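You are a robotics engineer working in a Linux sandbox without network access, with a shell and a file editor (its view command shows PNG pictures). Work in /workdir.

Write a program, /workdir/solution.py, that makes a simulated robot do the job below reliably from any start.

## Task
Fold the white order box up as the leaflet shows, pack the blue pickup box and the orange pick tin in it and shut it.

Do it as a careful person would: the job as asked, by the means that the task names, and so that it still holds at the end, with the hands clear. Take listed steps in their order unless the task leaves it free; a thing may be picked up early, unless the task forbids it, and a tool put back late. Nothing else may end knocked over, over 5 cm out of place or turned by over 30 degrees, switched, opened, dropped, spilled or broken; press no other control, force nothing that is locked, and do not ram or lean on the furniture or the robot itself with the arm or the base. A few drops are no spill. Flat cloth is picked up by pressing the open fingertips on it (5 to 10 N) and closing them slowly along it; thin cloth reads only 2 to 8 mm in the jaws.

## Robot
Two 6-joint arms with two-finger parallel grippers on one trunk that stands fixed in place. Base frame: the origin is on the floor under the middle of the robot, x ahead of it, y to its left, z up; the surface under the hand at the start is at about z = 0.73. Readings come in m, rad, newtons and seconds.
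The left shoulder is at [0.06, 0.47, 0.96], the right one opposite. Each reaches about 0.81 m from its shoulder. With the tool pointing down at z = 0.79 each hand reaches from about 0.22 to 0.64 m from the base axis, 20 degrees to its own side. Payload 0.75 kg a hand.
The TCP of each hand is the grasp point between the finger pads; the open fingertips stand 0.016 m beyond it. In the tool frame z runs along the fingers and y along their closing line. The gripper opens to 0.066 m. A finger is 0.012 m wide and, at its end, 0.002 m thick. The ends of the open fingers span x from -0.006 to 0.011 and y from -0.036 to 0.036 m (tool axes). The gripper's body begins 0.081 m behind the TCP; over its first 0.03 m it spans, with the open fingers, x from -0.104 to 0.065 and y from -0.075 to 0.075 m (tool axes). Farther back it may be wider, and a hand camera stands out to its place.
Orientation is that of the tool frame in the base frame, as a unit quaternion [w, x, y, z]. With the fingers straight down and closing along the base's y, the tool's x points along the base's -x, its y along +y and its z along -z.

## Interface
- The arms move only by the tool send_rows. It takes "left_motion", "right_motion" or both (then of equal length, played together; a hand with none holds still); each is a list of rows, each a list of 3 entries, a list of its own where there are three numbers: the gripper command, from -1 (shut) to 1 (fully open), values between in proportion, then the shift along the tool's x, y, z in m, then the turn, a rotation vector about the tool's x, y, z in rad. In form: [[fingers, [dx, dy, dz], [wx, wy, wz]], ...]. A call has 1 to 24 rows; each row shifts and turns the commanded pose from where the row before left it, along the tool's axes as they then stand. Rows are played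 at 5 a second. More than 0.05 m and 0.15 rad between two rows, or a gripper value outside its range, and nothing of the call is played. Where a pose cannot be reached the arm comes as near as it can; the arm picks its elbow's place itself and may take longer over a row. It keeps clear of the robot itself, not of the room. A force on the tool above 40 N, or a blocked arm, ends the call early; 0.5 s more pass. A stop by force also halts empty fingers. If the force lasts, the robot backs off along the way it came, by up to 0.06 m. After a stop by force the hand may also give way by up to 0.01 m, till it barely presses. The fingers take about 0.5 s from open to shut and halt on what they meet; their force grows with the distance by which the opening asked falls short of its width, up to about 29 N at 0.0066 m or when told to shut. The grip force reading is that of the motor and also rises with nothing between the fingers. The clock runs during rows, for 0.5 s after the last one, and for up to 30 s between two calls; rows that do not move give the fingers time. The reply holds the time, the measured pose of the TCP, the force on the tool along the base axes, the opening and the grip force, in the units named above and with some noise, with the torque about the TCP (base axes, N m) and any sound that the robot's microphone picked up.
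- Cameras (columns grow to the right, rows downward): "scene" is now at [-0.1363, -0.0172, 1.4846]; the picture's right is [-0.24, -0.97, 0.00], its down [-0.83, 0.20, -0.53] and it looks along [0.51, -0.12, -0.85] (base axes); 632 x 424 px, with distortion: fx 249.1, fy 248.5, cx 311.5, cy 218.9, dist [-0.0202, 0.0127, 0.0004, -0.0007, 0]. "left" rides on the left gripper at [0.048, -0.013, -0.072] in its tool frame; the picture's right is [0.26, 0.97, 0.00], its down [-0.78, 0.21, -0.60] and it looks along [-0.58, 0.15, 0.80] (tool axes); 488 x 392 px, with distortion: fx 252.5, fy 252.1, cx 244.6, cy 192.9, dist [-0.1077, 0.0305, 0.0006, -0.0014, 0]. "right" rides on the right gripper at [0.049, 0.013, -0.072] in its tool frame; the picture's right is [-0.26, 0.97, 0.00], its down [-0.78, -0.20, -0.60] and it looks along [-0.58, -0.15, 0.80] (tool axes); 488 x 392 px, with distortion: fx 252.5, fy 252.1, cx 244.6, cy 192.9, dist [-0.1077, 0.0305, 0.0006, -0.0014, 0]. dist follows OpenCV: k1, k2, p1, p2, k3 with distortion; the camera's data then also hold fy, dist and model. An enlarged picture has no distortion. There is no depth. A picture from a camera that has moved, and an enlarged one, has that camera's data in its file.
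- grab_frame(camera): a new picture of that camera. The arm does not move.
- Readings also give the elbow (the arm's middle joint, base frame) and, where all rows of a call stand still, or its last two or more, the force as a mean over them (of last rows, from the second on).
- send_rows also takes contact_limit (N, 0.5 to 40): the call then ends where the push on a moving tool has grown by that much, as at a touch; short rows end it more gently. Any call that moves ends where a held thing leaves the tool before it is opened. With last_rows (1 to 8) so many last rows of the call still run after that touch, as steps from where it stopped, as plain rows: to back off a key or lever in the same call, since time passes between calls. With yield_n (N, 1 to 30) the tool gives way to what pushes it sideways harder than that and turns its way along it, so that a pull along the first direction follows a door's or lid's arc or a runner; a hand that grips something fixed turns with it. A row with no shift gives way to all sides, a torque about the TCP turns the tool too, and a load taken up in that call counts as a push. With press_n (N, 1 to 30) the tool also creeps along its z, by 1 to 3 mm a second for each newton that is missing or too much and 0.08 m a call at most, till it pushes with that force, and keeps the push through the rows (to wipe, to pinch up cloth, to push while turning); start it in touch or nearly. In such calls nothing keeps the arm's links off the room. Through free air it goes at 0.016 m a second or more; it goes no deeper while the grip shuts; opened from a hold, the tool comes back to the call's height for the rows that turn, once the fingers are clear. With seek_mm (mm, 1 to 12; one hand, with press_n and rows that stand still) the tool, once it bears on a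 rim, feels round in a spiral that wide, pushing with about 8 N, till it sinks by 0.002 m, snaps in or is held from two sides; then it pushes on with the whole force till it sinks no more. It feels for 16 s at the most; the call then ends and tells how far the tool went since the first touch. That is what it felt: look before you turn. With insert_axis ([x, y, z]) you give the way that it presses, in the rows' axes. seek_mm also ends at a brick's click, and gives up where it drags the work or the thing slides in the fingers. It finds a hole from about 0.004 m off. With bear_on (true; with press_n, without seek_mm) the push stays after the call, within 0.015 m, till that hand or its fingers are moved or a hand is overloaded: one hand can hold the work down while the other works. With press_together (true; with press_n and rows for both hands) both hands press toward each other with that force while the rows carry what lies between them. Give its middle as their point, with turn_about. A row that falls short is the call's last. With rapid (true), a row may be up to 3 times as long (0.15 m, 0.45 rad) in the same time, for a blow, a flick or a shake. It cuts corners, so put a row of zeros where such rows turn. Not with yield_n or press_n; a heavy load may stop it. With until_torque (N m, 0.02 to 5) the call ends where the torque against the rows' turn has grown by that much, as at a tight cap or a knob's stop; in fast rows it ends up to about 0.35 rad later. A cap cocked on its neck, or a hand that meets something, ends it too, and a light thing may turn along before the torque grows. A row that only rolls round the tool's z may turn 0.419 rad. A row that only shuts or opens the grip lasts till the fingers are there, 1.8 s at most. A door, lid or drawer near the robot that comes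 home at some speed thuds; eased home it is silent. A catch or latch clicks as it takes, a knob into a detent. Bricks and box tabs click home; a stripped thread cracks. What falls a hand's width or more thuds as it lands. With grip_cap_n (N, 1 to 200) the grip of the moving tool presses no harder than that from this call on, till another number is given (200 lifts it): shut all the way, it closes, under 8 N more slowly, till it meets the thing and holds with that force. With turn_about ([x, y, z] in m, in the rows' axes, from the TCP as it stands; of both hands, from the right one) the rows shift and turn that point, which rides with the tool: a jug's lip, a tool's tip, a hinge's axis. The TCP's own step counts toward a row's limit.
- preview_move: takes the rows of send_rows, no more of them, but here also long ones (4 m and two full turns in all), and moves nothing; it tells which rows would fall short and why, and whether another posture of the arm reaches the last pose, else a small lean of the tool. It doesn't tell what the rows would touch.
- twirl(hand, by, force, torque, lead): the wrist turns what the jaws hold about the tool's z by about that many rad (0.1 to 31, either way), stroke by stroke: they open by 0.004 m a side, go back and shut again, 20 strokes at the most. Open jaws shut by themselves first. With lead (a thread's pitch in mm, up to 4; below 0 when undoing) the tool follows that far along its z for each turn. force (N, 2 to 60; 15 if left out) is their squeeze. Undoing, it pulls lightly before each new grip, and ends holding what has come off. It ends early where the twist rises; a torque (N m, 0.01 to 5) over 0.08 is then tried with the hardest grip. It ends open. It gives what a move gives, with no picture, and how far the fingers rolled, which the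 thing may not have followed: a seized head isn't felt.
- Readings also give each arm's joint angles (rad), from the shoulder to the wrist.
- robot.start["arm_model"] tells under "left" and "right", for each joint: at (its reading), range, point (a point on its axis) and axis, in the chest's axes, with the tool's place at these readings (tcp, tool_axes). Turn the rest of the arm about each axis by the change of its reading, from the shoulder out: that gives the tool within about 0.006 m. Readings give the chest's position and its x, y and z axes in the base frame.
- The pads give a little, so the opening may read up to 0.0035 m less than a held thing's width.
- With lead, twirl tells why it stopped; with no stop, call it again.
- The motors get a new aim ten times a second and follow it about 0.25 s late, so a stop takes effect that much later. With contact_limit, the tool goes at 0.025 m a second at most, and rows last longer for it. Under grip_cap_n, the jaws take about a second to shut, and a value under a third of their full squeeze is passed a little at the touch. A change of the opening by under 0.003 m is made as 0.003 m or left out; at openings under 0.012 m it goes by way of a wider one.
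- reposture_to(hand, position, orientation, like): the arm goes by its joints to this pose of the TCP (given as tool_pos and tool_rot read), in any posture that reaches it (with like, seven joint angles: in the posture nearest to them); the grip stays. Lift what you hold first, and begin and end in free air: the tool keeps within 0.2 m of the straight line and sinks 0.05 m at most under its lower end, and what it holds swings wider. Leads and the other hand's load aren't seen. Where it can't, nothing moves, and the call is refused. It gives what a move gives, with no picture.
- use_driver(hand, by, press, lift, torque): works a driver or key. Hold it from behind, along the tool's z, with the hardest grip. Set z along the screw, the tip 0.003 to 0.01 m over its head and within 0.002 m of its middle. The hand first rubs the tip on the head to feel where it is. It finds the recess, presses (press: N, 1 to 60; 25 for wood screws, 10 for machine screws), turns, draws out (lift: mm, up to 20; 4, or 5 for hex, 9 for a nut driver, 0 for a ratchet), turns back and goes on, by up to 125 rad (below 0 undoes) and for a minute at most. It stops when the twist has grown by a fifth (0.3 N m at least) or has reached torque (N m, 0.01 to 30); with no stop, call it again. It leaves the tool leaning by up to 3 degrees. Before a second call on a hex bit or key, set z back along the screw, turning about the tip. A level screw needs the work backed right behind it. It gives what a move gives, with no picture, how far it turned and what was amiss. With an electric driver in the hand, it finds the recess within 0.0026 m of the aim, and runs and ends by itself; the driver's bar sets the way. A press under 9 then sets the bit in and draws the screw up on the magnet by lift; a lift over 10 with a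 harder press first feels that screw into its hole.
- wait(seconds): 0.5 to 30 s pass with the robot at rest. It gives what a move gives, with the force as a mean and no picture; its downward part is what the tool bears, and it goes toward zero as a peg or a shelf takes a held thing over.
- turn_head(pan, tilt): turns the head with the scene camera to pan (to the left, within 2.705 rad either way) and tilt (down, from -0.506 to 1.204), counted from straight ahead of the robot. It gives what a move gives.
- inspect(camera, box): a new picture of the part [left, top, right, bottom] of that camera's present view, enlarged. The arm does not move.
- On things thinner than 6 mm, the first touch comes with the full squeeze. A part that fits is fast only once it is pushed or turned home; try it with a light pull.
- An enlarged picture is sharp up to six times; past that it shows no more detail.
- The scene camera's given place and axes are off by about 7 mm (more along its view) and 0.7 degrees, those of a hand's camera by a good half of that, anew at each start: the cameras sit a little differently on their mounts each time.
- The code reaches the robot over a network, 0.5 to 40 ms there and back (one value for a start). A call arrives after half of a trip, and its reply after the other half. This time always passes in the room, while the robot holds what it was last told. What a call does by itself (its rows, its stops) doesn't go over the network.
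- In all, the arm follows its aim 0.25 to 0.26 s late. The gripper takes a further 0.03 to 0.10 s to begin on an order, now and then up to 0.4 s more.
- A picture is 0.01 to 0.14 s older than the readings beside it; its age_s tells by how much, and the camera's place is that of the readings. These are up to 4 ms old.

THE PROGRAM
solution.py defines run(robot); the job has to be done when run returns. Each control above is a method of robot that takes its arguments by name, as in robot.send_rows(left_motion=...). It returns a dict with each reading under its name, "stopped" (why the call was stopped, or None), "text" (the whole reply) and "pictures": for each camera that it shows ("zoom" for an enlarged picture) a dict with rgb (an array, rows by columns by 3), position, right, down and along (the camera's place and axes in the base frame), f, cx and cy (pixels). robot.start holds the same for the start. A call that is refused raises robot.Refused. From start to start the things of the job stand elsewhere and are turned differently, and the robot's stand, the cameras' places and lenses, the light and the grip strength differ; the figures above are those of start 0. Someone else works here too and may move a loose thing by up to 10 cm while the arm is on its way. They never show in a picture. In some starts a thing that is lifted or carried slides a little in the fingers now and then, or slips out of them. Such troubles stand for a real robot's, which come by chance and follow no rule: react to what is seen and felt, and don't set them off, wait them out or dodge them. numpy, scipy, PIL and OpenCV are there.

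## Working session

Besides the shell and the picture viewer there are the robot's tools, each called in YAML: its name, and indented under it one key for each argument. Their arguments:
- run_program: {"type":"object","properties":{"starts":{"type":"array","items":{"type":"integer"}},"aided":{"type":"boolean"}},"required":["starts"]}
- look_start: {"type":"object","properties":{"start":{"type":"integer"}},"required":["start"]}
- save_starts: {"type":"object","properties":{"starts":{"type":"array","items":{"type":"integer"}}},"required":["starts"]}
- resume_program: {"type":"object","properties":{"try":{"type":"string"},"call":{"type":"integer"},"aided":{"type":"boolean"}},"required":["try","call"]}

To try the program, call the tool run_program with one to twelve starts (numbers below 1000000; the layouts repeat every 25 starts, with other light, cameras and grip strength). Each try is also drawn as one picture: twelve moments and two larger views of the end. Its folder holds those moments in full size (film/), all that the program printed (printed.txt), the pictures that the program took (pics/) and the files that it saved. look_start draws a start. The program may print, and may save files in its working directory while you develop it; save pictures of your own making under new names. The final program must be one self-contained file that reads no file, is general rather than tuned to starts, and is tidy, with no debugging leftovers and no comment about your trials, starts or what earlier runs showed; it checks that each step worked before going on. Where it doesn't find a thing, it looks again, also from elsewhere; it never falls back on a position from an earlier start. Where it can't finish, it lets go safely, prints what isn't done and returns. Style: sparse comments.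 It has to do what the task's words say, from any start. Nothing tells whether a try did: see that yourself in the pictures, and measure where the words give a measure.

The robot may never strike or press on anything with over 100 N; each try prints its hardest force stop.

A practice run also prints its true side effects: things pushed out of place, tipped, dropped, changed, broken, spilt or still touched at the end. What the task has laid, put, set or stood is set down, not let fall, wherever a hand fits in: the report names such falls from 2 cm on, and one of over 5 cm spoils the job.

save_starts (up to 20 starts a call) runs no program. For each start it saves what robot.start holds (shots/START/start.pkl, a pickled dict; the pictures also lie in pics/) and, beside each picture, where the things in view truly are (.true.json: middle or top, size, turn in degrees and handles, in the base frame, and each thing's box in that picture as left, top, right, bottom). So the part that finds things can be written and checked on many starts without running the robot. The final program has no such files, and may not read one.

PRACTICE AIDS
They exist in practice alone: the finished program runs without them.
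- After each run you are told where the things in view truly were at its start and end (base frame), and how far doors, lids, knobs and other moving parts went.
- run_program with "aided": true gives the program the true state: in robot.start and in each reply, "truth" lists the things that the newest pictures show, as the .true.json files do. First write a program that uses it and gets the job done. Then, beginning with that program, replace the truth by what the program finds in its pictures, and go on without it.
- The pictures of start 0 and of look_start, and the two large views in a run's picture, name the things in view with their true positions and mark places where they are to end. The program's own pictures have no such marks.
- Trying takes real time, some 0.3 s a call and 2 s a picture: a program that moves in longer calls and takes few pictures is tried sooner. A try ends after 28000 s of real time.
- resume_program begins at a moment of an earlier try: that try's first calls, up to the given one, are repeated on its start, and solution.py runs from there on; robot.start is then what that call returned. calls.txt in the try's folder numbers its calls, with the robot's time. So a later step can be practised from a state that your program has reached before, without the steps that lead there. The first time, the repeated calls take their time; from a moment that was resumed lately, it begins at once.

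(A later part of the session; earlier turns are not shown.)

run_program:
  starts: [16,24,18,21,0,19,23,5,8,12]
  aided: true

```text
start 16: the program ran to its end; ended at 273 s after 253 calls; force stops 0; side effects: none; picture: runs/085_start16/film.png
truly, at the start (base frame, m): white order box middle [0.442, 0.045, 0.731], turned -3.0 degrees; blue pickup box middle [0.517, -0.267, 0.749], turned 10.0 degrees; white order box inside top [0.442, 0.046, 0.733], turned -3.0 degrees; orange pick tin middle [0.528, -0.353, 0.747], turned 2.0 degrees; white order box left side middle [0.325, 0.05, 0.731], turned to 0.0 degrees (shut 90.0, open 0.0); white order box left front ear middle [0.319, -0.072, 0.731], turned to -0.0 degrees (shut 90.0, open 0.0); white order box front wall middle [0.436, -0.077, 0.731], turned to -0.0 degrees (shut 90.0, open 0.0); white order box left back ear middle [0.331, 0.172, 0.731], turned to 0.0 degrees (shut 90.0, open 0.0); white order box wall top middle [0.434, -0.105, 0.731], turned to -0.0 degrees (shut 90.0, open 0.0); white order box back wall middle [0.448, 0.166, 0.731], turned to -0.0 degrees (shut 90.0, open 0.0); white order box inner wall middle [0.433, -0.133, 0.731], turned to 0.0 degrees (shut 90.0, open 0.0); white order box right side middle [0.558, 0.039, 0.731], turned to 0.0 degrees (shut 90.0, open 0.0); white order box right front ear middle [0.552, -0.083, 0.731], turned to -0.0 degrees (shut 90.0, open 0.0); white order box right back ear middle [0.564, 0.16, 0.731], turned to 0.0 degrees (shut 90.0, open 0.0); white order box left lid wing middle [0.347, 0.291, 0.731], turned to 0.0 degrees (shut 90.0, open 0.0); white order box lid middle [0.453, 0.283, 0.731], turned to 0.0 degrees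 (shut 90.0, open 0.0)
truly, at the end (base frame, m): white order box middle [0.428, 0.119, 0.732], turned 14.0 degrees; blue pickup box middle [0.517, -0.267, 0.749], turned 10.0 degrees; white order box inside top [0.427, 0.121, 0.733], turned 14.0 degrees; orange pick tin middle [0.528, -0.353, 0.747], turned 2.0 degrees; white order box lid flap middle [0.344, 0.459, 0.732], turned to 0.0 degrees (shut 90.0, open 0.0); white order box lid middle [0.371, 0.35, 0.731], turned to 0.0 degrees (shut 90.0, open 0.0); white order box left lid wing middle [0.266, 0.328, 0.732], turned to 1.4 degrees (shut 90.0, open 0.0); white order box right lid wing middle [0.473, 0.379, 0.732], turned to 1.4 degrees (shut 90.0, open 0.0); order board middle [0.522, -0.309, 0.734], turned 7.0 degrees; white order box left front ear middle [0.344, -0.028, 0.735], turned to 0.0 degrees (shut 90.0, open 0.0); white order box back wall middle [0.398, 0.237, 0.731], turned to -0.0 degrees (shut 90.0, open 0.0); white order box left back ear middle [0.286, 0.209, 0.735], turned to 0.1 degrees (shut 90.0, open 0.0); white order box inner wall middle [0.47, -0.054, 0.732], turned to 0.1 degrees (shut 90.0, open 0.0); white order box right back ear middle [0.494, 0.26, 0.756], turned to -0.5 degrees (shut 90.0, open 0.0); white order box wall top middle [0.464, -0.027, 0.732], turned to -0.1 degrees (shut 90.0, open 0.0); white order box front wall middle [0.457, 0.001, 0.732], turned to 0.3 degrees (shut 90.0, open 0.0)
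truly, parts that move: white order box left side turns from 90 (shut) to 0 (open) degrees: 0 at the start, 0 to 32.6 on the way, 8.7 at the end; white order box left front ear turns from 90 (shut) to 0 (open) degrees: -0 at the start, -0 to -0 on the way, 0 at the end; white order box front wall turns from 90 (shut) to 0 (open) degrees: -0 at the start, -0 to 2.3 on the way, 0.3 at the end; white order box left back ear turns from 90 (shut) to 0 (open) degrees: 0 at the start, 0 to 0.1 on the way, 0.1 at the end; white order box wall top turns from 90 (shut) to 0 (open) degrees: -0 at the start, -0.1 to -0 on the way, -0.1 at the end; white order box back wall turns from 90 (shut) to 0 (open) degrees: -0 at the start, -0 to 10.1 on the way, -0 at the end; white order box inner wall turns from 90 (shut) to 0 (open) degrees: 0 at the start, 0 to 0.1 on the way, 0.1 at the end; white order box right side turns from 90 (shut) to 0 (open) degrees: 0 at the start, 0 to 134.4 on the way, 74.4 at the end

[5] found440 46 -3 ;
[14] 436 111 9 ; cal 0.7 w66/66;
[70] calibrated442 108 9  ERR 5 -3 -0.8;
[75] 446 110 9  ERR 4 2 0.0;[0.4, 1.0, 0.9]
[86] 439 116 11  ERR 4 2 0.3;[0.4, 1.0, 0.9] engaged 50 [53, 0] w0/52; pried RS33 w0/52;
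[106] 440 116 11 RS20 ERR 4 2 0.3; engaged 42 [43, 1] w51/0; pried LS33 w50/0;
[130] 441 118 11 LS6 ERR 5 2 0.8; swept RS126 w37/0;
[160] 439 119 13 RS53 ERR 7 3 0.4; swept RS124 w37/0;
[190] 438 118 13 RS57 ERR 6 2 0.3; swept RS129 w36/0;
[220] 437 119 13 RS58 ERR 5 2 0.4; swept RS134 w35/0;
[250] 437 120 13 RS64 ERR 5 2 0.5;Not done: not folded: right side
  at 250 ['work:1460', 'make_sides:1410', 'until:1395']

start 24: the program ran to its end; ended at 358 s after 304 calls; force stops 0; side effects: none; picture: runs/085_start24/film.png
truly, at the start (base frame, m): white order box middle [0.432, 0.08, 0.731], turned 7.0 degrees; blue pickup box middle [0.514, -0.272, 0.749], turned 134.0 degrees; white order box inside top [0.432, 0.081, 0.733], turned 7.0 degrees; orange pick tin middle [0.58, -0.215, 0.747], turned 126.0 degrees; order board middle [0.546, -0.244, 0.734], turned 131.0 degrees; white order box left back ear middle [0.303, 0.187, 0.731], turned to 0.0 degrees (shut 90.0, open 0.0); white order box left side middle [0.316, 0.067, 0.731], turned to 0.0 degrees (shut 90.0, open 0.0); white order box back wall middle [0.419, 0.201, 0.731], turned to -0.0 degrees (shut 90.0, open 0.0); white order box inner wall middle [0.453, -0.097, 0.731], turned to 0.0 degrees (shut 90.0, open 0.0); white order box wall top middle [0.449, -0.069, 0.731], turned to -0.0 degrees (shut 90.0, open 0.0); white order box left lid wing middle [0.299, 0.308, 0.731], turned to 0.0 degrees (shut 90.0, open 0.0); white order box left front ear middle [0.33, -0.055, 0.731], turned to -0.0 degrees (shut 90.0, open 0.0); white order box front wall middle [0.446, -0.041, 0.731], turned to -0.0 degrees (shut 90.0, open 0.0); white order box lid middle [0.405, 0.317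, 0.731], turned to 0.0 degrees (shut 90.0, open 0.0); white order box right back ear middle [0.534, 0.213, 0.731], turned to 0.0 degrees (shut 90.0, open 0.0); white order box right side middle [0.548, 0.093, 0.731], turned to 0.0 degrees (shut 90.0, open 0.0)
truly, at the end (base frame, m): white order box middle [0.424, 0.116, 0.732], turned 12.0 degrees; blue pickup box middle [0.514, -0.272, 0.749], turned 134.0 degrees; white order box inside top [0.424, 0.117, 0.733], turned 12.0 degrees; orange pick tin middle [0.58, -0.215, 0.747], turned 126.0 degrees; white order box lid flap middle [0.35, 0.458, 0.732], turned to 0.1 degrees (shut 90.0, open 0.0); white order box lid middle [0.374, 0.348, 0.731], turned to -0.0 degrees (shut 90.0, open 0.0); white order box left lid wing middle [0.269, 0.329, 0.732], turned to 1.4 degrees (shut 90.0, open 0.0); white order box right lid wing middle [0.477, 0.374, 0.732], turned to 0.1 degrees (shut 90.0, open 0.0); order board middle [0.546, -0.244, 0.734], turned 131.0 degrees; white order box left front ear middle [0.337, -0.029, 0.736], turned to 0.1 degrees (shut 90.0, open 0.0); white order box back wall middle [0.398, 0.235, 0.731], turned to -0.0 degrees (shut 90.0, open 0.0); white order box left back ear middle [0.285, 0.209, 0.736], turned to 0.1 degrees (shut 90.0, open 0.0); white order box inner wall middle [0.462, -0.058, 0.732], turned to 0.1 degrees (shut 90.0, open 0.0); white order box right back ear middle [0.497, 0.256, 0.755], turned to 0.3 degrees (shut 90.0, open 0.0); white order box wall top middle [0.457, -0.031, 0.732], turned to -0.1 degrees (shut 90.0, open 0.0); white order box front wall middle [0.45, -0.003, 0.732], turned to 0.0 degrees (shut 90.0, open 0.0)
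truly, parts that move: white order box left back ear turns from 90 (shut) to 0 (open) degrees: 0 at the start, 0 to 0.1 on the way, 0.1 at the end; white order box left side turns from 90 (shut) to 0 (open) degrees: 0 at the start, 0 to 35.6 on the way, 10.1 at the end; white order box back wall turns from 90 (shut) to 0 (open) degrees: -0 at the start, -0 to 11.2 on the way, -0 at the end; white order box inner wall turns from 90 (shut) to 0 (open) degrees: 0 at the start, 0 to 0.1 on the way, 0.1 at the end; white order box wall top turns from 90 (shut) to 0 (open) degrees: -0 at the start, -0.1 to -0 on the way, -0.1 at the end; white order box left lid wing turns from 90 (shut) to 0 (open) degrees: 0 at the start, 0 to 3.2 on the way, 1.4 at the end; white order box left front ear turns from 90 (shut) to 0 (open) degrees: -0 at the start, -0 to 0.1 on the way, 0.1 at the end; white order box front wall turns from 90 (shut) to 0 (open) degrees: -0 at the start, -0 to 1.5 on the way, 0 at the end

[5] found432 84 7 ;
[14] 437 118 12 ; cal 0.7 w66/66;
[72] calibrated435 115 12  ERR -3 -0 0.1;
[77] 446 117 12  ERR 11 2 0.1;
[88] 436 119 12  ERR 11 2 0.3;[0.5, 0.9, 0.7] engaged 50 [5, 7] w0/51; pried RS-0 w0/51;
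[108] 436 121 12 RS18 ERR 11 2 0.2;[0.5, 0.9, 0.7] engaged 43 [42, 2] w51/0; pried LS0 w51/0;
[132] 437 121 12 LS2 ERR 11 2 0.2;[0.5, 0.9, 0.7] engaged 43 [42, 1] w52/0; pried LS36 w52/0;
[156] 438 122 12 LS7 ERR 12 3 0.2;[0.5, 0.9, 0.7] swept RS12 w36/0;
[188] 433 124 15 RS14 ERR 11 2 -0.0;[0.4, 1.0, 0.9] engaged 45 [44, 1] w36/0; swept RS125 w35/0;
[224] 430 123 17 RS61 ERR 11 2 0.6;[0.4, 0.9, 0.8]
[237] 433 119 13  ERR 10 2 0.3;[0.3, 0.9, 0.8] swept RS130 w36/0;
[269] 434 119 13 RS51 ERR 12 2 0.2;[0.4, 0.8, 0.8] swept RS120 w36/0;
[301] 433 119 13 RS50 ERR 12 2 0.5;[0.4, 0.8, 0.8]Not done: not folded: right side
  at 301 ['work:1460', 'make_sides:1410', 'until:1395']

start 18: the program ran to its end; ended at 1084 s after 941 calls; force stops 0; side effects: none; picture: runs/085_start18/film.png
truly, at the start (base frame, m): white order box middle [0.374, 0.107, 0.731], turned -21.0 degrees; blue pickup box middle [0.51, -0.252, 0.749], turned -117.0 degrees; white order box inside top [0.375, 0.109, 0.733], turned -21.0 degrees; orange pick tin middle [0.435, -0.209, 0.747], turned -125.0 degrees; white order box left side middle [0.266, 0.149, 0.731], turned to 0.0 degrees (shut 90.0, open 0.0); white order box inner wall middle [0.31, -0.059, 0.731], turned to 0.0 degrees (shut 90.0, open 0.0); white order box back wall middle [0.418, 0.22, 0.731], turned to -0.0 degrees (shut 90.0, open 0.0); white order box left back ear middle [0.31, 0.262, 0.731], turned to 0.0 degrees (shut 90.0, open 0.0); white order box front wall middle [0.33, -0.007, 0.731], turned to -0.0 degrees (shut 90.0, open 0.0); white order box wall top middle [0.32, -0.033, 0.731], turned to -0.0 degrees (shut 90.0, open 0.0); white order box left front ear middle [0.221, 0.035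, 0.731], turned to -0.0 degrees (shut 90.0, open 0.0); white order box right side middle [0.483, 0.065, 0.731], turned to 0.0 degrees (shut 90.0, open 0.0); white order box right front ear middle [0.438, -0.049, 0.731], turned to -0.0 degrees (shut 90.0, open 0.0); order board middle [0.474, -0.231, 0.734], turned -120.0 degrees; white order box right back ear middle [0.527, 0.178, 0.731], turned to 0.0 degrees (shut 90.0, open 0.0); white order box lid middle [0.461, 0.329, 0.731], turned to 0.0 degrees (shut 90.0, open 0.0)
truly, at the end (base frame, m): white order box middle [0.343, 0.222, 0.731], turned -92.0 degrees; blue pickup box middle [0.51, -0.252, 0.749], turned -117.0 degrees; white order box inside top [0.345, 0.222, 0.733], turned -92.0 degrees; orange pick tin middle [0.435, -0.209, 0.747], turned -125.0 degrees; white order box left lid wing middle [0.441, 0.3, 0.856], turned to 103.3 degrees (shut 90.0, open 0.0); white order box left side middle [0.347, 0.314, 0.757], turned to 88.8 degrees (shut 90.0, open 0.0); order board middle [0.474, -0.231, 0.734], turned -120.0 degrees; white order box lid flap middle [0.435, 0.218, 0.966], turned to -0.5 degrees (shut 90.0, open 0.0); white order box wall top middle [0.249, 0.225, 0.782], turned to 81.3 degrees (shut 90.0, open 0.0); white order box left back ear middle [0.44, 0.282, 0.757], turned to 87.8 degrees (shut 90.0, open 0.0); white order box lid middle [0.457, 0.217, 0.856], turned to 56.8 degrees (shut 90.0, open 0.0); white order box inner wall middle [0.253, 0.225, 0.758], turned to 97.8 degrees (shut 90.0, open 0.0); white order box front wall middle [0.246, 0.226, 0.757], turned to 89.5 degrees (shut 90.0, open 0.0); white order box back wall middle [0.457, 0.217, 0.749], turned to 44.6 degrees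 (shut 90.0, open 0.0); white order box right lid wing middle [0.434, 0.124, 0.856], turned to 70.5 degrees (shut 90.0, open 0.0); white order box right side middle [0.339, 0.13, 0.757], turned to 90.5 degrees (shut 90.0, open 0.0)
truly, parts that move: white order box left side turns from 90 (shut) to 0 (open) degrees: 0 at the start, 0 to 140.2 on the way, 88.8 at the end; white order box inner wall turns from 90 (shut) to 0 (open) degrees: 0 at the start, 0 to 110.3 on the way, 97.8 at the end; white order box back wall turns from 90 (shut) to 0 (open) degrees: -0 at the start, -3.7 to 90.5 on the way, 44.6 at the end; white order box left back ear turns from 90 (shut) to 0 (open) degrees: 0 at the start, -10.7 to 169.3 on the way, 87.8 at the end; white order box front wall turns from 90 (shut) to 0 (open) degrees: -0 at the start, -0 to 90.5 on the way, 89.5 at the end; white order box wall top turns from 90 (shut) to 0 (open) degrees: -0 at the start, -0.1 to 98.3 on the way, 81.3 at the end; white order box left front ear turns from 90 (shut) to 0 (open) degrees: -0 at the start, -10.8 to 163.4 on the way, 89.6 at the end; white order box right side turns from 90 (shut) to 0 (open) degrees: 0 at the start, 0 to 136.5 on the way, 90.5 at the end
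 440 119 14 LS75 ERR 1 7 0.1;
[311] 416 106 1  ERR 2 6 0.2;
[322] 396 105 -1 ; half RBE58 RS83 0 w60/0; round RBE168 w14/0;
[343] 397 100 -1 RBE83 ERR 1 -4 -0.0; half LBE21 LS104 14 w59/0;starting over: an ear jammed
  at 354 ['ear:970']

[368] 405 93 -7 LBE7 ERR 1 -3 0.1;
[379] 395 106 -3  ERR 1 -3 0.2; half LBE71 LS86 2 w60/0; round LBE169 w16/0;
[400] 396 108 -3 LBE83 ERR 1 -3 -0.1 !LBE89-6;[0.5, 0.9, 0.9] half RFE53 RS77 3 w0/60; round RFE164 w0/15;
[421] 396 107 -3 RFE89 ERR 1 -3 -0.1; half LFE58 LS87 3 w0/60; round LFE163 w0/16;
[442] 397 107 -3 LFE89;[0.5, 1.0, 0.9] tipped LS92 FW38 w4/0;
[464] 394 98 -8 LS91 FW13; over FW90 WT64 IW14 w3/57; down FW90 WT98 IW58 LFE90 RFE90 w3/33; vice FW90 WT70 IW110 w3/9;   heard: click, click
 press 2 WT81 [92.0, 4.0, 41.0] w0/9;
[519] 399 102 -9  ERR 2 6 0.2; gripped ? L-2 LF3 w2/8; A BW90 L26 LF0 w2/9; B ? L107 LF-16 -6 6 w2/9;
[573] 360 17 -89 BW46 L51 !L55-5;
[596] 333 8 -90 BW48 L49 !BW43+4 !L55-6;[0.5, 0.6, 0.7] taken BW43 L55 LLW-0 w2/66; in 30 w2/31; pinched RLW1 30 w2/2; rolled BW42 L53 LLW133 w2/3; in 45 w30/2; pinched LLW172 45 w7/2;
[653] 330 7 -91 BW44 L50 LLW94 !L55-5;[0.5, 0.6, 0.7] taken BW41 L57 RLW0 w64/2; in 60 w31/2; pinched LLW172 45 w7/2; rolled BW39 L56 RLW128 w6/2; in 34 w6/33;starting over: a wing was not pinched flat (jaws at 0.0000)
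  at 696 ['fold_wing:1252', 'wrap:1225']

[712] 334 109 -98 BW44 L51 LLW102 RLW58;
[735] 329 7 -89 BW49 L45 !BW43+6 !L53-8; taken BW42 L56 RLW58 w66/2; in 57 w31/2; pinched LLW172 45 w5/2; rolled BW42 L56 RLW131 w5/2; in 17 w5/33;  17 w5/33;  17 w5/33;  17 w5/33;starting over: a wing was not pinched flat (jaws at 0.0000)
  at 784 ['fold_wing:1252', 'wrap:1225']

[800] 325 169 -104 BW44 L54 LLW99 RLW72 !LLW104-4;starting over: a wall was not gripped
  at 810 ['drag:1150', 'take_wall:1140']

[823] 340 204 -96 BW46 L53;starting over: a wall was not gripped
  at 833 ['drag:1150', 'take_wall:1140']

[846] 340 205 -96 BW46 L53;starting over: a wall was not gripped
  at 856 ['drag:1150', 'take_wall:1140']

[869] 340 205 -96 BW46 L53;starting over: a wall was not gripped
  at 879 ['drag:1150', 'take_wall:1140']

[892] 340 204 -96 BW46 L53;starting over: a wall was not gripped
  at 902 ['drag:1150', 'take_wall:1140']

[915] 344 222 -92 BW46 L54;starting over: a wall was not gripped
  at 925 ['drag:1150', 'take_wall:1140']

[938] 344 222 -92 BW46 L54;Not done: the box could not be brought into reach
  at 938 ['work:1460', 'make_wings:1432', 'until:1390', 'bring:1385']

start 21: the program ran to its end; ended at 897 s after 805 calls; force stops 0; side effects: none; picture: runs/085_start21/film.png
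truly, at the start (base frame, m): white order box middle [0.407, 0.057, 0.731], turned 9.0 degrees; blue pickup box middle [0.437, -0.261, 0.749], turned 71.0 degrees; white order box inside top [0.407, 0.058, 0.733], turned 9.0 degrees; orange pick tin middle [0.517, -0.294, 0.747], turned 63.0 degrees; order board middle [0.476, -0.277, 0.734], turned 68.0 degrees; white order box left side middle [0.292, 0.038, 0.731], turned to 0.0 degrees (shut 90.0, open 0.0); white order box inner wall middle [0.436, -0.119, 0.731], turned to -0.0 degrees (shut 90.0, open 0.0); white order box left front ear middle [0.312, -0.083, 0.731], turned to -0.0 degrees (shut 90.0, open 0.0); white order box front wall middle [0.427, -0.064, 0.731], turned to -0.0 degrees (shut 90.0, open 0.0); white order box wall top middle [0.431, -0.092, 0.731], turned to -0.0 degrees (shut 90.0, open 0.0); white order box left back ear middle [0.273, 0.158, 0.731], turned to 0.0 degrees (shut 90.0, open 0.0); white order box back wall middle [0.388, 0.177, 0.731], turned to -0.0 degrees (shut 90.0, open 0.0); white order box right side middle [0.522, 0.075, 0.731], turned to 0.0 degrees (shut 90.0, open 0.0); white order box right front ear middle [0.542, -0.046, 0.731], turned to -0.0 degrees (shut 90.0, open 0.0); white order box right back ear middle [0.503, 0.195, 0.731], turned to 0.0 degrees (shut 90.0, open 0.0); white order box lid middle [0.369, 0.292, 0.731], turned to -0.0 degrees (shut 90.0, open 0.0)
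truly, at the end (base frame, m): white order box middle [0.33, 0.237, 0.731], turned -93.0 degrees; blue pickup box middle [0.437, -0.261, 0.749], turned 71.0 degrees; white order box inside top [0.332, 0.237, 0.733], turned -93.0 degrees; orange pick tin middle [0.517, -0.294, 0.747], turned 63.0 degrees; white order box left lid wing middle [0.43, 0.314, 0.856], turned to 103.4 degrees (shut 90.0, open 0.0); white order box left side middle [0.335, 0.329, 0.757], turned to 88.9 degrees (shut 90.0, open 0.0); order board middle [0.476, -0.277, 0.734], turned 68.0 degrees; white order box lid flap middle [0.424, 0.232, 0.966], turned to -1.7 degrees (shut 90.0, open 0.0); white order box left back ear middle [0.427, 0.296, 0.757], turned to 88.8 degrees (shut 90.0, open 0.0); white order box wall top middle [0.237, 0.242, 0.782], turned to 81.2 degrees (shut 90.0, open 0.0); white order box lid middle [0.445, 0.231, 0.856], turned to 56.8 degrees (shut 90.0, open 0.0); white order box inner wall middle [0.241, 0.242, 0.758], turned to 97.9 degrees (shut 90.0, open 0.0); white order box front wall middle [0.234, 0.242, 0.757], turned to 89.5 degrees (shut 90.0, open 0.0); white order box back wall middle [0.445, 0.231, 0.749], turned to 44.1 degrees (shut 90.0, open 0.0); white order box right lid wing middle [0.422, 0.138, 0.856], turned to 67.7 degrees (shut 90.0, open 0.0); white order box right back ear middle [0.421, 0.168, 0.757], turned to 87.2 degrees (shut 90.0, open 0.0)
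truly, parts that move: white order box left side turns from 90 (shut) to 0 (open) degrees: 0 at the start, 0 to 141.7 on the way, 88.9 at the end; white order box inner wall turns from 90 (shut) to 0 (open) degrees: -0 at the start, -0 to 110.8 on the way, 97.9 at the end; white order box left front ear turns from 90 (shut) to 0 (open) degrees: -0 at the start, -14.6 to 166.3 on the way, 89.6 at the end; white order box front wall turns from 90 (shut) to 0 (open) degrees: -0 at the start, -0 to 90.5 on the way, 89.5 at the end; white order box wall top turns from 90 (shut) to 0 (open) degrees: -0 at the start, -0.1 to 98.2 on the way, 81.2 at the end; white order box left back ear turns from 90 (shut) to 0 (open) degrees: 0 at the start, -14.6 to 166.7 on the way, 88.8 at the end; white order box back wall turns from 90 (shut) to 0 (open) degrees: -0 at the start, -2.9 to 90.5 on the way, 44.1 at the end; white order box right side turns from 90 (shut) to 0 (open) degrees: 0 at the start, 0 to 135.2 on the way, 89 at the end
S5 ERR 4 0 0.0; engaged 44 [44, -1] w37/0; swept RS134 w35/0;
[155] 433 116 14 RS63 ERR 4 -0 0.4; swept RS135 w35/0;
[185] 432 116 14 RS70 ERR 3 -0 -0.4; engaged 48 [50, 1] w0/38; swept LS110 w0/37;
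[217] 443 127 21 LS52 ERR -0 7 -0.1;
[228] 433 116 13  ERR -1 6 -0.4; swept LS142 w0/35;
[256] 436 116 14 LS75 ERR 2 5 0.1;
[267] 406 102 1 ;
[278] 397 107 -2 ; half RBE64 RS83 -4 w60/0; round RBE167 w15/0;
[299] 398 108 -2 RBE83 !RBE88-5; half LBE24 LS100 13 w60/0;starting over: an ear jammed
  at 310 ['ear:970']

[324] 406 102 -6 LBE-0 !LBE8-8;
[335] 399 106 -4 ; half LBE60 LS82 2 w60/0; round LBE167 w16/0;
[356] 399 108 -4 LBE84 !LBE89-5; half RFE54 RS78 1 w0/60; round RFE170 w0/15;
[377] 400 108 -4 RFE92; half LFE64 LS87 1 w0/60; round LFE166 w0/15;
[398] 401 107 -4 LFE89; tipped LS92 FW39 w4/0;
[420] 402 99 -8 LS91 FW11; over FW90 WT64 IW14 w3/57; down FW90 WT97 IW57 LFE90 RFE90 w3/32; vice FW90 WT69 IW111 w3/9;   heard: click, click
 press 2 WT80 [91.0, 3.0, 42.0] w0/9;
[475] 404 101 -8 ;[0.5, 0.9, 0.9] gripped ? L-2 LF2 w2/8; A BW90 L25 LF0 w2/8; B ? L107 LF-16 -5 6 w2/8;
[529] 360 21 -89 BW47 L50 ERR 2 4 -0.1 !BW43+4 !L56-5;
[550] 332 12 -90 BW48 L48 ERR 2 3 -0.2 !BW42+5 !L55-7;[0.6, 0.6, 0.5] taken BW41 L57 LLW0 w2/66; in 29 w2/31; pinched RLW1 30 w2/2; rolled BW41 L56 LLW135 w2/2; in 43 w31/2; pinched LLW172 45 w8/2;
[605] 332 8 -92 BW44 L49 LLW93 !L55-6 !LLW96-4; taken BW40 L57 RLW0 w64/2; in 52 w31/2; pinched LLW172 45 w7/2; rolled BW38 L58 RLW132 w7/2; in 46 w8/33;starting over: a wing was not pinched flat (jaws at 0.0000)
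  at 648 ['fold_wing:1252', 'wrap:1225']

[664] 332 189 -96 BW45 L52 LLW101 RLW61 ERR 2 4 0.1;starting over: a wall was not gripped
  at 674 ['drag:1150', 'take_wall:1140']

[687] 332 189 -96 BW45 L51 ERR 2 4 0.1;starting over: a wall was not gripped
  at 697 ['drag:1150', 'take_wall:1140']

[710] 332 189 -96 BW45 L51 ERR 2 4 0.1;starting over: a wall was not gripped
  at 720 ['drag:1150', 'take_wall:1140']

[733] 332 189 -96 BW46 L51 ERR 2 4 0.1 !L54-4;starting over: a wall was not gripped
  at 743 ['drag:1150', 'take_wall:1140']

[756] 332 189 -96 BW45 L51 ERR 2 4 0.1;starting over: a wall was not gripped
  at 766 ['drag:1150', 'take_wall:1140']

[779] 331 240 -93 BW46 L53 ERR 2 4 0.0 !L57-4;starting over: a wall was not gripped
  at 789 ['drag:1150', 'take_wall:1140']

[802] 331 240 -93 BW45 L55 ERR 2 4 -0.1;Not done: the box could not be brought into reach
  at 802 ['work:1460', 'make_wings:1432', 'until:1390', 'bring:1385']

start 0: the program ran to its end; ended at 1287 s after 1049 calls; force stops 0; side effects: none; picture: runs/085_start0/film.png
truly, at the start (base frame, m): white order box middle [0.43, 0.108, 0.731], turned 34.0 degrees; blue pickup box middle [0.451, -0.264, 0.749], turned -178.0 degrees; white order box inside top [0.429, 0.11, 0.733], turned 34.0 degrees; orange pick tin middle [0.452, -0.177, 0.747], turned 174.0 degrees; order board middle [0.452, -0.222, 0.734], turned 179.0 degrees; white order box back wall middle [0.362, 0.209, 0.731], turned to -0.0 degrees (shut 90.0, open 0.0); white order box left side middle [0.334, 0.043, 0.731], turned to 0.0 degrees (shut 90.0, open 0.0); white order box left back ear middle [0.266, 0.143, 0.731], turned to 0.0 degrees (shut 90.0, open 0.0); white order box right side middle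 [0.527, 0.174, 0.731], turned to 0.0 degrees (shut 90.0, open 0.0); white order box right back ear middle [0.459, 0.274, 0.731], turned to 0.0 degrees (shut 90.0, open 0.0); white order box front wall middle [0.499, 0.007, 0.731], turned to -0.0 degrees (shut 90.0, open 0.0); white order box lid middle [0.297, 0.305, 0.731], turned to -0.0 degrees (shut 90.0, open 0.0); white order box left front ear middle [0.403, -0.058, 0.731], turned to -0.0 degrees (shut 90.0, open 0.0); white order box wall top middle [0.515, -0.016, 0.731], turned to -0.0 degrees (shut 90.0, open 0.0); white order box left lid wing middle [0.206, 0.248, 0.731], turned to 0.0 degrees (shut 90.0, open 0.0); white order box right front ear middle [0.596, 0.072, 0.731], turned to -0.0 degrees (shut 90.0, open 0.0)
truly, at the end (base frame, m): white order box middle [0.329, 0.12, 0.731], turned -92.0 degrees; blue pickup box middle [0.451, -0.264, 0.749], turned -178.0 degrees; white order box inside top [0.331, 0.12, 0.733], turned -92.0 degrees; orange pick tin middle [0.452, -0.177, 0.747], turned 174.0 degrees; order board middle [0.452, -0.222, 0.734], turned 179.0 degrees; white order box left lid wing middle [0.441, 0.199, 0.86], turned to 103.5 degrees (shut 90.0, open 0.0); white order box left side middle [0.332, 0.212, 0.757], turned to 88.7 degrees (shut 90.0, open 0.0); white order box right lid wing middle [0.437, 0.024, 0.86], turned to 71.7 degrees (shut 90.0, open 0.0); white order box right side middle [0.327, 0.028, 0.757], turned to 89.1 degrees (shut 90.0, open 0.0); white order box left back ear middle [0.426, 0.181, 0.757], turned to 85.8 degrees (shut 90.0, open 0.0); white order box lid flap middle [0.453, 0.116, 0.969], turned to -1.7 degrees (shut 90.0, open 0.0); white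 order box wall top middle [0.236, 0.122, 0.782], turned to 81.1 degrees (shut 90.0, open 0.0); white order box lid middle [0.458, 0.116, 0.857], turned to 49.4 degrees (shut 90.0, open 0.0); white order box right back ear middle [0.422, 0.053, 0.757], turned to 88.2 degrees (shut 90.0, open 0.0); white order box inner wall middle [0.24, 0.122, 0.758], turned to 98.0 degrees (shut 90.0, open 0.0); white order box front wall middle [0.233, 0.122, 0.757], turned to 89.5 degrees (shut 90.0, open 0.0)
truly, parts that move: white order box back wall turns from 90 (shut) to 0 (open) degrees: -0 at the start, -2.9 to 90.5 on the way, 40.9 at the end; white order box left side turns from 90 (shut) to 0 (open) degrees: 0 at the start, 0 to 133.7 on the way, 88.7 at the end; white order box left back ear turns from 90 (shut) to 0 (open) degrees: 0 at the start, 0 to 165.2 on the way, 85.8 at the end; white order box right side turns from 90 (shut) to 0 (open) degrees: 0 at the start, 0 to 135.9 on the way, 89.1 at the end; white order box right back ear turns from 90 (shut) to 0 (open) degrees: 0 at the start, -2.6 to 169.1 on the way, 88.2 at the end; white order box front wall turns from 90 (shut) to 0 (open) degrees: -0 at the start, -0 to 90.6 on the way, 89.5 at the end; white order box lid turns from 90 (shut) to 0 (open) degrees: -0 at the start, -2.1 to 101.8 on the way, 49.4 at the end; white order box left front ear turns from 90 (shut) to 0 (open) degrees: -0 at the start, -0.1 to 164 on the way, 89.6 at the end
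E91 w4/33; vice FW90 WT70 IW110 w4/9;   heard: click, click
 press 2 WT81 [91.0, 0.0, 45.0] w0/9;
[427] 409 102 -7  ERR 4 1 0.1; gripped ? L-2 LF2 w2/8; A BW90 L25 LF-0 w2/9; B ? L102 LF-16 -3 6 w2/8;
[481] 347 19 -88 BW45 L49 ERR 4 1 -0.1;
[502] 332 9 -89 BW45 L48 ERR 5 1 -0.2; taken BW41 L57 LLW0 w2/66; in 31 w2/31; pinched RLW1 32 w2/2; rolled BW40 L56 LLW135 w2/2; in 57 w33/2;starting over: a wing was not pinched flat (jaws at 0.0235)
  at 545 ['fold_wing:1252', 'wrap:1225']

[559] 334 46 -99 BW47 L48 LLW78 ERR 5 0 0.0 !L51-4;[0.8, 0.5, 0.7]
[580] 327 10 -89 BW45 L49 ERR 5 0 -0.0; taken BW42 L55 LLW76 w2/66; in 26 w2/31; pinched RLW-1 27 w2/2; rolled BW38 L52 LLW128 w3/5; (left the tool) w32/2; in 56 w33/2;starting over: a wing was not pinched flat (jaws at 0.0233)
  at 627 ['fold_wing:1252', 'wrap:1225']

[641] 329 57 -99 BW45 L50 LLW80 ERR 5 0 -0.1;
[662] 328 10 -89 BW43 L50 ERR 5 0 0.0; taken BW43 L55 LLW79 w2/66; in 29 w2/31; pinched RLW-1 30 w2/2; rolled BW39 L53 LLW129 w3/4; in 47 w30/2; pinched LLW172 45 w7/2;
[719] 334 12 -90 BW45 L51 LLW91 ERR 5 1 -0.3 !LLW97-6; taken BW43 L55 RLW0 w64/2; in 53 w32/2; pinched LLW172 45 w6/2; rolled BW44 L53 RLW129 w5/2; in 16 w5/33;  17 w5/33;  17 w5/33;  17 w5/33;starting over: a wing was not pinched flat (jaws at 0.0000)
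  at 768 ['fold_wing:1252', 'wrap:1225']

[784] 351 127 -93 BW45 L50 LLW104 RLW65 ERR 4 1 0.2;
[805] 333 11 -89 BW46 L47 ERR 5 1 -0.2; taken BW42 L56 RLW64 w66/2; in 59 w31/2; pinched LLW172 45 w5/2; rolled BW40 L55 RLW126 w5/3; in 19 w5/33;  19 w5/33;  19 w5/33;  19 w5/33;starting over: a wing was not pinched flat (jaws at 0.0000)
  at 854 ['fold_wing:1252', 'wrap:1225']

[870] 349 123 -92 BW45 L50 LLW104 RLW67 ERR 5 1 -0.1;
[893] 332 10 -89 BW44 L48 ERR 5 1 -0.1; taken BW42 L55 RLW66 w66/2; in 55 w31/2; pinched LLW172 45 w6/2; rolled BW41 L55 RLW129 w6/2; in 15 w6/33;  16 w6/33;  16 w6/33;  15 w6/33;starting over: a wing was not pinched flat (jaws at 0.0000)
  at 942 ['fold_wing:1252', 'wrap:1225']

[958] 334 125 -89 BW45 L47 LLW104 RLW70 ERR 5 1 -0.0;
[981] 331 11 -89 BW44 L47 ERR 5 0 -0.3; taken BW43 L55 RLW70 w66/2; in 58 w31/2; pinched LLW172 45 w5/2; rolled BW41 L54 RLW128 w5/2; in 18 w5/33;  18 w5/33;  18 w5/33;  18 w5/33;starting over: a wing was not pinched flat (jaws at 0.0000)
  at 1030 ['fold_wing:1252', 'wrap:1225']

[1046] 335 120 -91 BW44 L49 LLW104 RLW72 ERR 5 1 -0.0;Not done: not folded: left lid wing, right lid wing
  at 1046 ['work:1460', 'make_wings:1432', 'until:1395']

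start 19: the program ran to its end; ended at 879 s after 803 calls; force stops 0; side effects: none; picture: runs/085_start19/film.png
truly, at the start (base frame, m): white order box middle [0.341, 0.061, 0.731], turned 12.0 degrees; blue pickup box middle [0.416, -0.263, 0.749], turned -26.0 degrees; white order box inside top [0.341, 0.063, 0.733], turned 12.0 degrees; orange pick tin middle [0.375, -0.339, 0.747], turned -34.0 degrees; white order box front wall middle [0.367, -0.058, 0.731], turned to -0.0 degrees (shut 90.0, open 0.0); order board middle [0.396, -0.3, 0.734], turned -29.0 degrees; white order box wall top middle [0.373, -0.086, 0.731], turned to -0.0 degrees (shut 90.0, open 0.0); white order box right side middle [0.455, 0.086, 0.731], turned to 0.0 degrees (shut 90.0, open 0.0); white order box left side middle [0.227, 0.036, 0.731], turned to 0.0 degrees (shut 90.0, open 0.0); white order box right front ear middle [0.481, -0.034, 0.731], turned to -0.0 degrees (shut 90.0, open 0.0); white order box inner wall middle [0.379, -0.113, 0.731], turned to 0.0 degrees (shut 90.0, open 0.0); white order box left front ear middle [0.253, -0.084, 0.731], turned to -0.0 degrees (shut 90.0, open 0.0); white order box back wall middle [0.315, 0.18, 0.731], turned to -0.0 degrees (shut 90.0, open 0.0); white order box right back ear middle [0.429, 0.204, 0.731], turned to 0.0 degrees (shut 90.0, open 0.0); orange cloth middle [0.719, -0.314, 0.749], its own corners [[0.625, -0.348, 0.731], [0.696, -0.393, 0.731], [0.746, -0.279, 0.753], [0.67, -0.287, 0.731]], 22% lying open; white order box lid middle [0.29, 0.294, 0.731], turned to 0.0 degrees (shut 90.0, open 0.0)
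truly, at the end (base frame, m): white order box middle [0.354, 0.182, 0.731], turned -82.0 degrees; blue pickup box middle [0.416, -0.263, 0.749], turned -26.0 degrees; white order box inside top [0.355, 0.182, 0.733], turned -82.0 degrees; orange pick tin middle [0.375, -0.339, 0.747], turned -34.0 degrees; order board middle [0.396, -0.3, 0.734], turned -29.0 degrees; white order box left lid wing middle [0.442, 0.277, 0.857], turned to 103.4 degrees (shut 90.0, open 0.0); white order box left side middle [0.341, 0.273, 0.757], turned to 88.8 degrees (shut 90.0, open 0.0); white order box lid flap middle [0.458, 0.196, 0.967], turned to -5.7 degrees (shut 90.0, open 0.0); white order box left back ear middle [0.439, 0.258, 0.757], turned to 87.2 degrees (shut 90.0, open 0.0); white order box lid middle [0.472, 0.198, 0.856], turned to 55.4 degrees (shut 90.0, open 0.0); white order box wall top middle [0.261, 0.169, 0.782], turned to 81.6 degrees (shut 90.0, open 0.0); white order box inner wall middle [0.265, 0.169, 0.758], turned to 97.5 degrees (shut 90.0, open 0.0); white order box front wall middle [0.258, 0.169, 0.757], turned to 89.5 degrees (shut 90.0, open 0.0); white order box back wall middle [0.468, 0.197, 0.749], turned to 43.2 degrees (shut 90.0, open 0.0); yellow band t-shirt middle [0.655, 0.564, 0.765], its own corners (two of the hem, then the upper outer ends) [[0.651, 0.483, 0.732], [0.632, 0.559, 0.731], [0.753, 0.58, 0.731], [0.582, 0.503, 0.733]], the middle of its top edge [0.708, 0.656, 0.732], 17% lying open; white order box right side middle [0.366, 0.09, 0.757], turned to 88.8 degrees (shut 90.0, open 0.0)
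truly, parts that move: white order box front wall turns from 90 (shut) to 0 (open) degrees: -0 at the start, -0 to 90.5 on the way, 89.5 at the end; white order box wall top turns from 90 (shut) to 0 (open) degrees: -0 at the start, -0.1 to 98.3 on the way, 81.6 at the end; white order box right side turns from 90 (shut) to 0 (open) degrees: 0 at the start, 0 to 135.6 on the way, 88.8 at the end; white order box left side turns from 90 (shut) to 0 (open) degrees: 0 at the start, 0 to 140.1 on the way, 88.8 at the end; white order box right front ear turns from 90 (shut) to 0 (open) degrees: -0 at the start, -2 to 166.9 on the way, 89.6 at the end; white order box inner wall turns from 90 (shut) to 0 (open) degrees: 0 at the start, 0 to 110.4 on the way, 97.5 at the end; white order box left front ear turns from 90 (shut) to 0 (open) degrees: -0 at the start, -10.5 to 165 on the way, 89.6 at the end; white order box back wall turns from 90 (shut) to 0 (open) degrees: -0 at the start, -4.1 to 90.5 on the way, 43.2 at the end

[5] found347 62 12  ERR 7 -0 0.2;
[14] 431 115 13  ERR 6 -1 -0.3; cal 0.7 w66/66;
[72] calibrated426 118 13 ;
[77] 427 117 13 ; engaged 50 [50, 0] w0/51; pried RS33 w0/50;
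[97] 428 117 13 RS6; engaged 48 [48, 0] w51/0; pried LS33 w51/0;
[121] 429 118 13 LS8; engaged 47 [47, 0] w37/0; swept RS136 w35/0;
[155] 424 118 15 RS69;
[166] 433 119 13 ; engaged 47 [48, 1] w0/36; swept LS125 w0/35;
[198] 443 120 18 LS62;
[209] 439 118 14 ; swept LS140 w0/37;
[237] 440 118 14 LS74;
[248] 412 109 1 ;
[259] 401 108 -1 ;
[270] 395 109 -2 ; half RBE64 RS83 -3 w60/0; round RBE170 w16/0;
[291] 395 111 -2 RBE89; half LBE26 LS102 14 w59/0;starting over: an ear jammed
  at 302 ['ear:970']

[316] 402 103 -7 LBE8;
[327] 398 113 -4 ; half LBE64 LS83 0 w60/0; round LBE169 w15/0;
[348] 399 115 -4 LBE88; half RFE58 RS78 1 w0/60; round RFE167 w0/16;
[369] 401 114 -4 RFE90; half LFE60 LS88 4 w0/60; round LFE165 w0/15;
[390] 401 114 -4 LFE88; tipped LS92 FW40 w4/0;
[412] 400 107 -9 LS90 FW14; over FW90 WT64 IW14 w3/57; down FW90 WT96 IW58 LFE90 RFE90 w4/33; vice FW90 WT70 IW110 w3/9;   heard: click, click
 press 2 WT81 [93.0, 2.0, 47.0] w0/9;
[467] 405 107 -9 ; gripped ? L-1 LF1 w2/8; A BW90 L25 LF0 w2/9; B ? L106 LF-15 -6 6 w2/8;
[521] 351 14 -88 BW43 L55;
[542] 330 10 -89 BW42 L55; taken BW42 L56 LLW0 w2/66; in 29 w2/31; pinched RLW1 30 w2/2; rolled BW39 L55 LLW131 w2/3; in 43 w31/2; pinched LLW172 45 w7/2;
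[597] 334 11 -90 BW41 L55 LLW90 !LLW96-6; taken BW42 L56 RLW2 w64/2; in 56 w32/2; pinched LLW172 45 w5/2; rolled BW42 L55 RLW130 w5/2; in 16 w5/33;  16 w5/33;  16 w5/33;  16 w5/33;starting over: a wing was not pinched flat (jaws at 0.0000)
  at 646 ['fold_wing:1252', 'wrap:1225']

[662] 354 155 -90 BW42 L56 LLW103 RLW68;starting over: a wall was not gripped
  at 672 ['drag:1150', 'take_wall:1140']

[685] 355 157 -89 BW43 L56;starting over: a wall was not gripped
  at 695 ['drag:1150', 'take_wall:1140']

[708] 355 159 -89 BW42 L57;starting over: a wall was not gripped
  at 718 ['drag:1150', 'take_wall:1140']

[731] 356 159 -89 BW42 L57;starting over: a wall was not gripped
  at 741 ['drag:1150', 'take_wall:1140']

[754] 356 159 -89 BW42 L56;starting over: a wall was not gripped
  at 764 ['drag:1150', 'take_wall:1140']

[777] 358 183 -82 BW43 L56;starting over: a wall was not gripped
  at 787 ['drag:1150', 'take_wall:1140']

[800] 358 183 -82 BW43 L56;Not done: the box could not be brought into reach
  at 800 ['work:1460', 'make_wings:1432', 'until:1390', 'bring:1385']

start 23: the program ran to its end; ended at 850 s after 777 calls; force stops 0; side effects: none; picture: runs/085_start23/film.png
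truly, at the start (base frame, m): white order box middle [0.407, 0.106, 0.731], turned 15.0 degrees; blue pickup box middle [0.458, -0.27, 0.749], turned 140.0 degrees; white order box inside top [0.407, 0.108, 0.733], turned 15.0 degrees; orange pick tin middle [0.518, -0.207, 0.747], turned 132.0 degrees; order board middle [0.487, -0.239, 0.734], turned 137.0 degrees; white order box inner wall middle [0.452, -0.066, 0.731], turned to 0.0 degrees (shut 90.0, open 0.0); white order box wall top middle [0.445, -0.039, 0.731], turned to -0.0 degrees (shut 90.0, open 0.0); white order box left front ear middle [0.325, -0.042, 0.731], turned to -0.0 degrees (shut 90.0, open 0.0); white order box front wall middle [0.438, -0.012, 0.731], turned to -0.0 degrees (shut 90.0, open 0.0); white order box left side middle [0.294, 0.077, 0.731], turned to 0.0 degrees (shut 90.0, open 0.0); white order box left back ear middle [0.264, 0.194, 0.731], turned to 0.0 degrees (shut 90.0, open 0.0); white order box back wall middle [0.377, 0.224, 0.731], turned to -0.0 degrees (shut 90.0, open 0.0); white order box right front ear middle [0.551, 0.017, 0.731], turned to -0.0 degrees (shut 90.0, open 0.0); white order box left lid wing middle [0.243, 0.313, 0.731], turned to 0.0 degrees (shut 90.0, open 0.0); white order box right side middle [0.52, 0.135, 0.731], turned to 0.0 degrees (shut 90.0, open 0.0); white order box lid middle [0.347, 0.337, 0.731], turned to 0.0 degrees (shut 90.0, open 0.0)
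truly, at the end (base frame, m): white order box middle [0.331, 0.167, 0.731], turned -88.0 degrees; blue pickup box middle [0.458, -0.27, 0.749], turned 140.0 degrees; white order box inside top [0.333, 0.167, 0.733], turned -88.0 degrees; orange pick tin middle [0.518, -0.207, 0.747], turned 132.0 degrees; order board middle [0.487, -0.239, 0.734], turned 137.0 degrees; white order box left lid wing middle [0.441, 0.253, 0.86], turned to 103.5 degrees (shut 90.0, open 0.0); white order box left side middle [0.328, 0.259, 0.757], turned to 88.9 degrees (shut 90.0, open 0.0); white order box left back ear middle [0.423, 0.234, 0.757], turned to 88.6 degrees (shut 90.0, open 0.0); white order box lid flap middle [0.462, 0.171, 0.969], turned to -4.6 degrees (shut 90.0, open 0.0); white order box lid middle [0.463, 0.171, 0.857], turned to 48.2 degrees (shut 90.0, open 0.0); white order box wall top middle [0.238, 0.164, 0.782], turned to 81.3 degrees (shut 90.0, open 0.0); white order box inner wall middle [0.242, 0.164, 0.758], turned to 97.8 degrees (shut 90.0, open 0.0); white order box front wall middle [0.234, 0.164, 0.757], turned to 89.5 degrees (shut 90.0, open 0.0); white order box right lid wing middle [0.448, 0.075, 0.86], turned to 65.9 degrees (shut 90.0, open 0.0); white order box right side middle [0.334, 0.075, 0.757], turned to 88.8 degrees (shut 90.0, open 0.0); white order box back wall middle [0.446, 0.17, 0.749], turned to 42.9 degrees (shut 90.0, open 0.0)
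truly, parts that move: white order box inner wall turns from 90 (shut) to 0 (open) degrees: 0 at the start, 0 to 111 on the way, 97.8 at the end; white order box wall top turns from 90 (shut) to 0 (open) degrees: -0 at the start, -0.1 to 98.3 on the way, 81.3 at the end; white order box left front ear turns from 90 (shut) to 0 (open) degrees: -0 at the start, -5.3 to 169.4 on the way, 89.6 at the end; white order box front wall turns from 90 (shut) to 0 (open) degrees: -0 at the start, -0 to 90.5 on the way, 89.5 at the end; white order box left side turns from 90 (shut) to 0 (open) degrees: 0 at the start, 0 to 137.6 on the way, 88.9 at the end; white order box left back ear turns from 90 (shut) to 0 (open) degrees: 0 at the start, -5.3 to 169.2 on the way, 88.6 at the end; white order box back wall turns from 90 (shut) to 0 (open) degrees: -0 at the start, -2.8 to 90.5 on the way, 42.9 at the end; white order box right front ear turns from 90 (shut) to 0 (open) degrees: -0 at the start, -2.7 to 166.2 on the way, 89.6 at the end
] 437 114 13  ERR -3 -5 -0.1; cal 0.6 w66/66;
[72] calibrated440 118 13 ;
[77] 437 118 13 ;[0.5, 1.0, 0.9] engaged 50 [47, 1] w0/51; pried RS2 w0/49;
[97] 437 117 13 RS1; engaged 50 [45, 1] w0/51; pried RS39 w0/50;
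[117] 441 117 13 RS4; engaged 50 [45, 1] w0/51; pried RS38 w0/50;
[137] 440 115 14 RS5; engaged 49 [48, 0] w50/0; pried LS23 w49/0;
[161] 440 113 14 LS5; engaged 47 [49, 0] w38/0; swept RS136 w36/0;
[195] 434 113 17 RS74;
[206] 435 117 13  ERR -3 0 0.2; engaged 48 [45, 1] w0/37; swept LS89 w0/37;
[238] 449 120 21 LS47 ERR -5 -0 -0.3;
[249] 442 116 13  ERR -3 -0 -0.1; swept LS138 w0/35;
[277] 444 114 13 LS71;
[288] 407 107 1 ;
[299] 400 107 -1 ; half RBE63 RS82 -1 w60/0; round RBE165 w16/0;
[320] 400 107 -1 RBE88; half LBE63 LS84 1 w61/0; round LBE169 w16/0;
[341] 400 107 -1 LBE91; half RFE59 RS77 -1 w0/60; round RFE166 w0/16;
[362] 400 107 -1 RFE88; half LFE61 LS86 0 w0/60; round LFE169 w0/15;
[383] 400 107 -1 LFE91; tipped LS92 FW40 w3/0;
[405] 395 99 -5 LS92 FW15; over FW90 WT64 IW14 w3/57; down FW90 WT98 IW56 LFE90 RFE90 w3/34; vice FW90 WT69 IW111 w3/9;   heard: click, click
 press 2 WT80 [96.0, 1.0, 47.0] w0/9;
[460] 393 100 -4 ; gripped ? L-1 LF1 w2/8; A BW90 L23 LF-0 w2/9; B ? L98 LF-14 -1 8 w2/8;
[516] 327 12 -89 BW40 L51; taken BW42 L56 LLW0 w2/66; in 28 w2/31; pinched RLW1 28 w2/2; rolled BW42 L54 LLW134 w2/2; in 48 w32/2; pinched LLW172 45 w8/2;
[571] 325 11 -90 BW41 L51 LLW105 !LLW96+9;[0.8, 0.7, 0.5] taken BW44 L54 RLW-0 w64/2; in 54 w32/2; pinched LLW172 45 w6/2; rolled BW45 L52 RLW130 w6/2; in 13 w6/33;  13 w6/33;  13 w6/33;  14 w6/33;starting over: a wing was not pinched flat (jaws at 0.0000)
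  at 620 ['fold_wing:1252', 'wrap:1225']

[636] 331 164 -88 BW41 L51 LLW104 RLW69 !RLW66+4;starting over: a wall was not gripped
  at 646 ['drag:1150', 'take_wall:1140']

[659] 331 164 -88 BW41 L51;starting over: a wall was not gripped
  at 669 ['drag:1150', 'take_wall:1140']

[682] 331 164 -88 BW41 L51;starting over: a wall was not gripped
  at 692 ['drag:1150', 'take_wall:1140']

[705] 331 163 -88 BW41 L51;starting over: a wall was not gripped
  at 715 ['drag:1150', 'take_wall:1140']

[728] 331 163 -88 BW41 L51;starting over: a wall was not gripped
  at 738 ['drag:1150', 'take_wall:1140']

[751] 331 163 -88 BW42 L51;starting over: a wall was not gripped
  at 761 ['drag:1150', 'take_wall:1140']

[774] 331 164 -88 BW41 L51;Not done: the box could not be brought into reach
  at 774 ['work:1460', 'make_wings:1432', 'until:1390', 'bring:1385']

start 5: the program ran to its end; ended at 1022 s after 887 calls; force stops 0; side effects: none; picture: runs/085_start5/film.png
truly, at the start (base frame, m): white order box middle [0.374, 0.094, 0.731], turned -9.0 degrees; blue pickup box middle [0.348, -0.271, 0.749], turned 121.0 degrees; white order box inside top [0.375, 0.095, 0.733], turned -9.0 degrees; orange pick tin middle [0.425, -0.23, 0.747], turned 113.0 degrees; order board middle [0.385, -0.251, 0.734], turned 118.0 degrees; white order box left side middle [0.259, 0.112, 0.731], turned to 0.0 degrees (shut 90.0, open 0.0); white order box front wall middle [0.355, -0.027, 0.731], turned to -0.0 degrees (shut 90.0, open 0.0); white order box wall top middle [0.35, -0.055, 0.731], turned to -0.0 degrees (shut 90.0, open 0.0); white order box left front ear middle [0.24, -0.009, 0.731], turned to -0.0 degrees (shut 90.0, open 0.0); white order box right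 side middle [0.49, 0.075, 0.731], turned to 0.0 degrees (shut 90.0, open 0.0); white order box back wall middle [0.394, 0.214, 0.731], turned to -0.0 degrees (shut 90.0, open 0.0); white order box inner wall middle [0.346, -0.082, 0.731], turned to 0.0 degrees (shut 90.0, open 0.0); white order box left back ear middle [0.279, 0.232, 0.731], turned to 0.0 degrees (shut 90.0, open 0.0); white order box right front ear middle [0.47, -0.046, 0.731], turned to -0.0 degrees (shut 90.0, open 0.0); white order box right back ear middle [0.509, 0.195, 0.731], turned to 0.0 degrees (shut 90.0, open 0.0); white order box lid middle [0.413, 0.329, 0.731], turned to 0.0 degrees (shut 90.0, open 0.0)
truly, at the end (base frame, m): white order box middle [0.352, 0.181, 0.731], turned -84.0 degrees; blue pickup box middle [0.357, -0.253, 0.749], turned 120.0 degrees; white order box inside top [0.354, 0.181, 0.733], turned -84.0 degrees; orange pick tin middle [0.434, -0.214, 0.747], turned 112.0 degrees; order board middle [0.394, -0.235, 0.734], turned 117.0 degrees; white order box left lid wing middle [0.45, 0.273, 0.858], turned to 103.4 degrees (shut 90.0, open 0.0); white order box left side middle [0.343, 0.272, 0.757], turned to 89.0 degrees (shut 90.0, open 0.0); white order box left back ear middle [0.439, 0.253, 0.757], turned to 89.9 degrees (shut 90.0, open 0.0); white order box lid flap middle [0.471, 0.192, 0.968], turned to -6.9 degrees (shut 90.0, open 0.0); white order box lid middle [0.478, 0.193, 0.857], turned to 52.2 degrees (shut 90.0, open 0.0); white order box wall top middle [0.259, 0.172, 0.782], turned to 85.1 degrees (shut 90.0, open 0.0); white order box inner wall middle [0.263, 0.172, 0.757], turned to 94.1 degrees (shut 90.0, open 0.0); white order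 box front wall middle [0.256, 0.171, 0.757], turned to 89.4 degrees (shut 90.0, open 0.0); white order box back wall middle [0.467, 0.192, 0.749], turned to 42.5 degrees (shut 90.0, open 0.0); white order box right lid wing middle [0.467, 0.099, 0.858], turned to 73.3 degrees (shut 90.0, open 0.0); white order box right side middle [0.361, 0.089, 0.757], turned to 88.9 degrees (shut 90.0, open 0.0)
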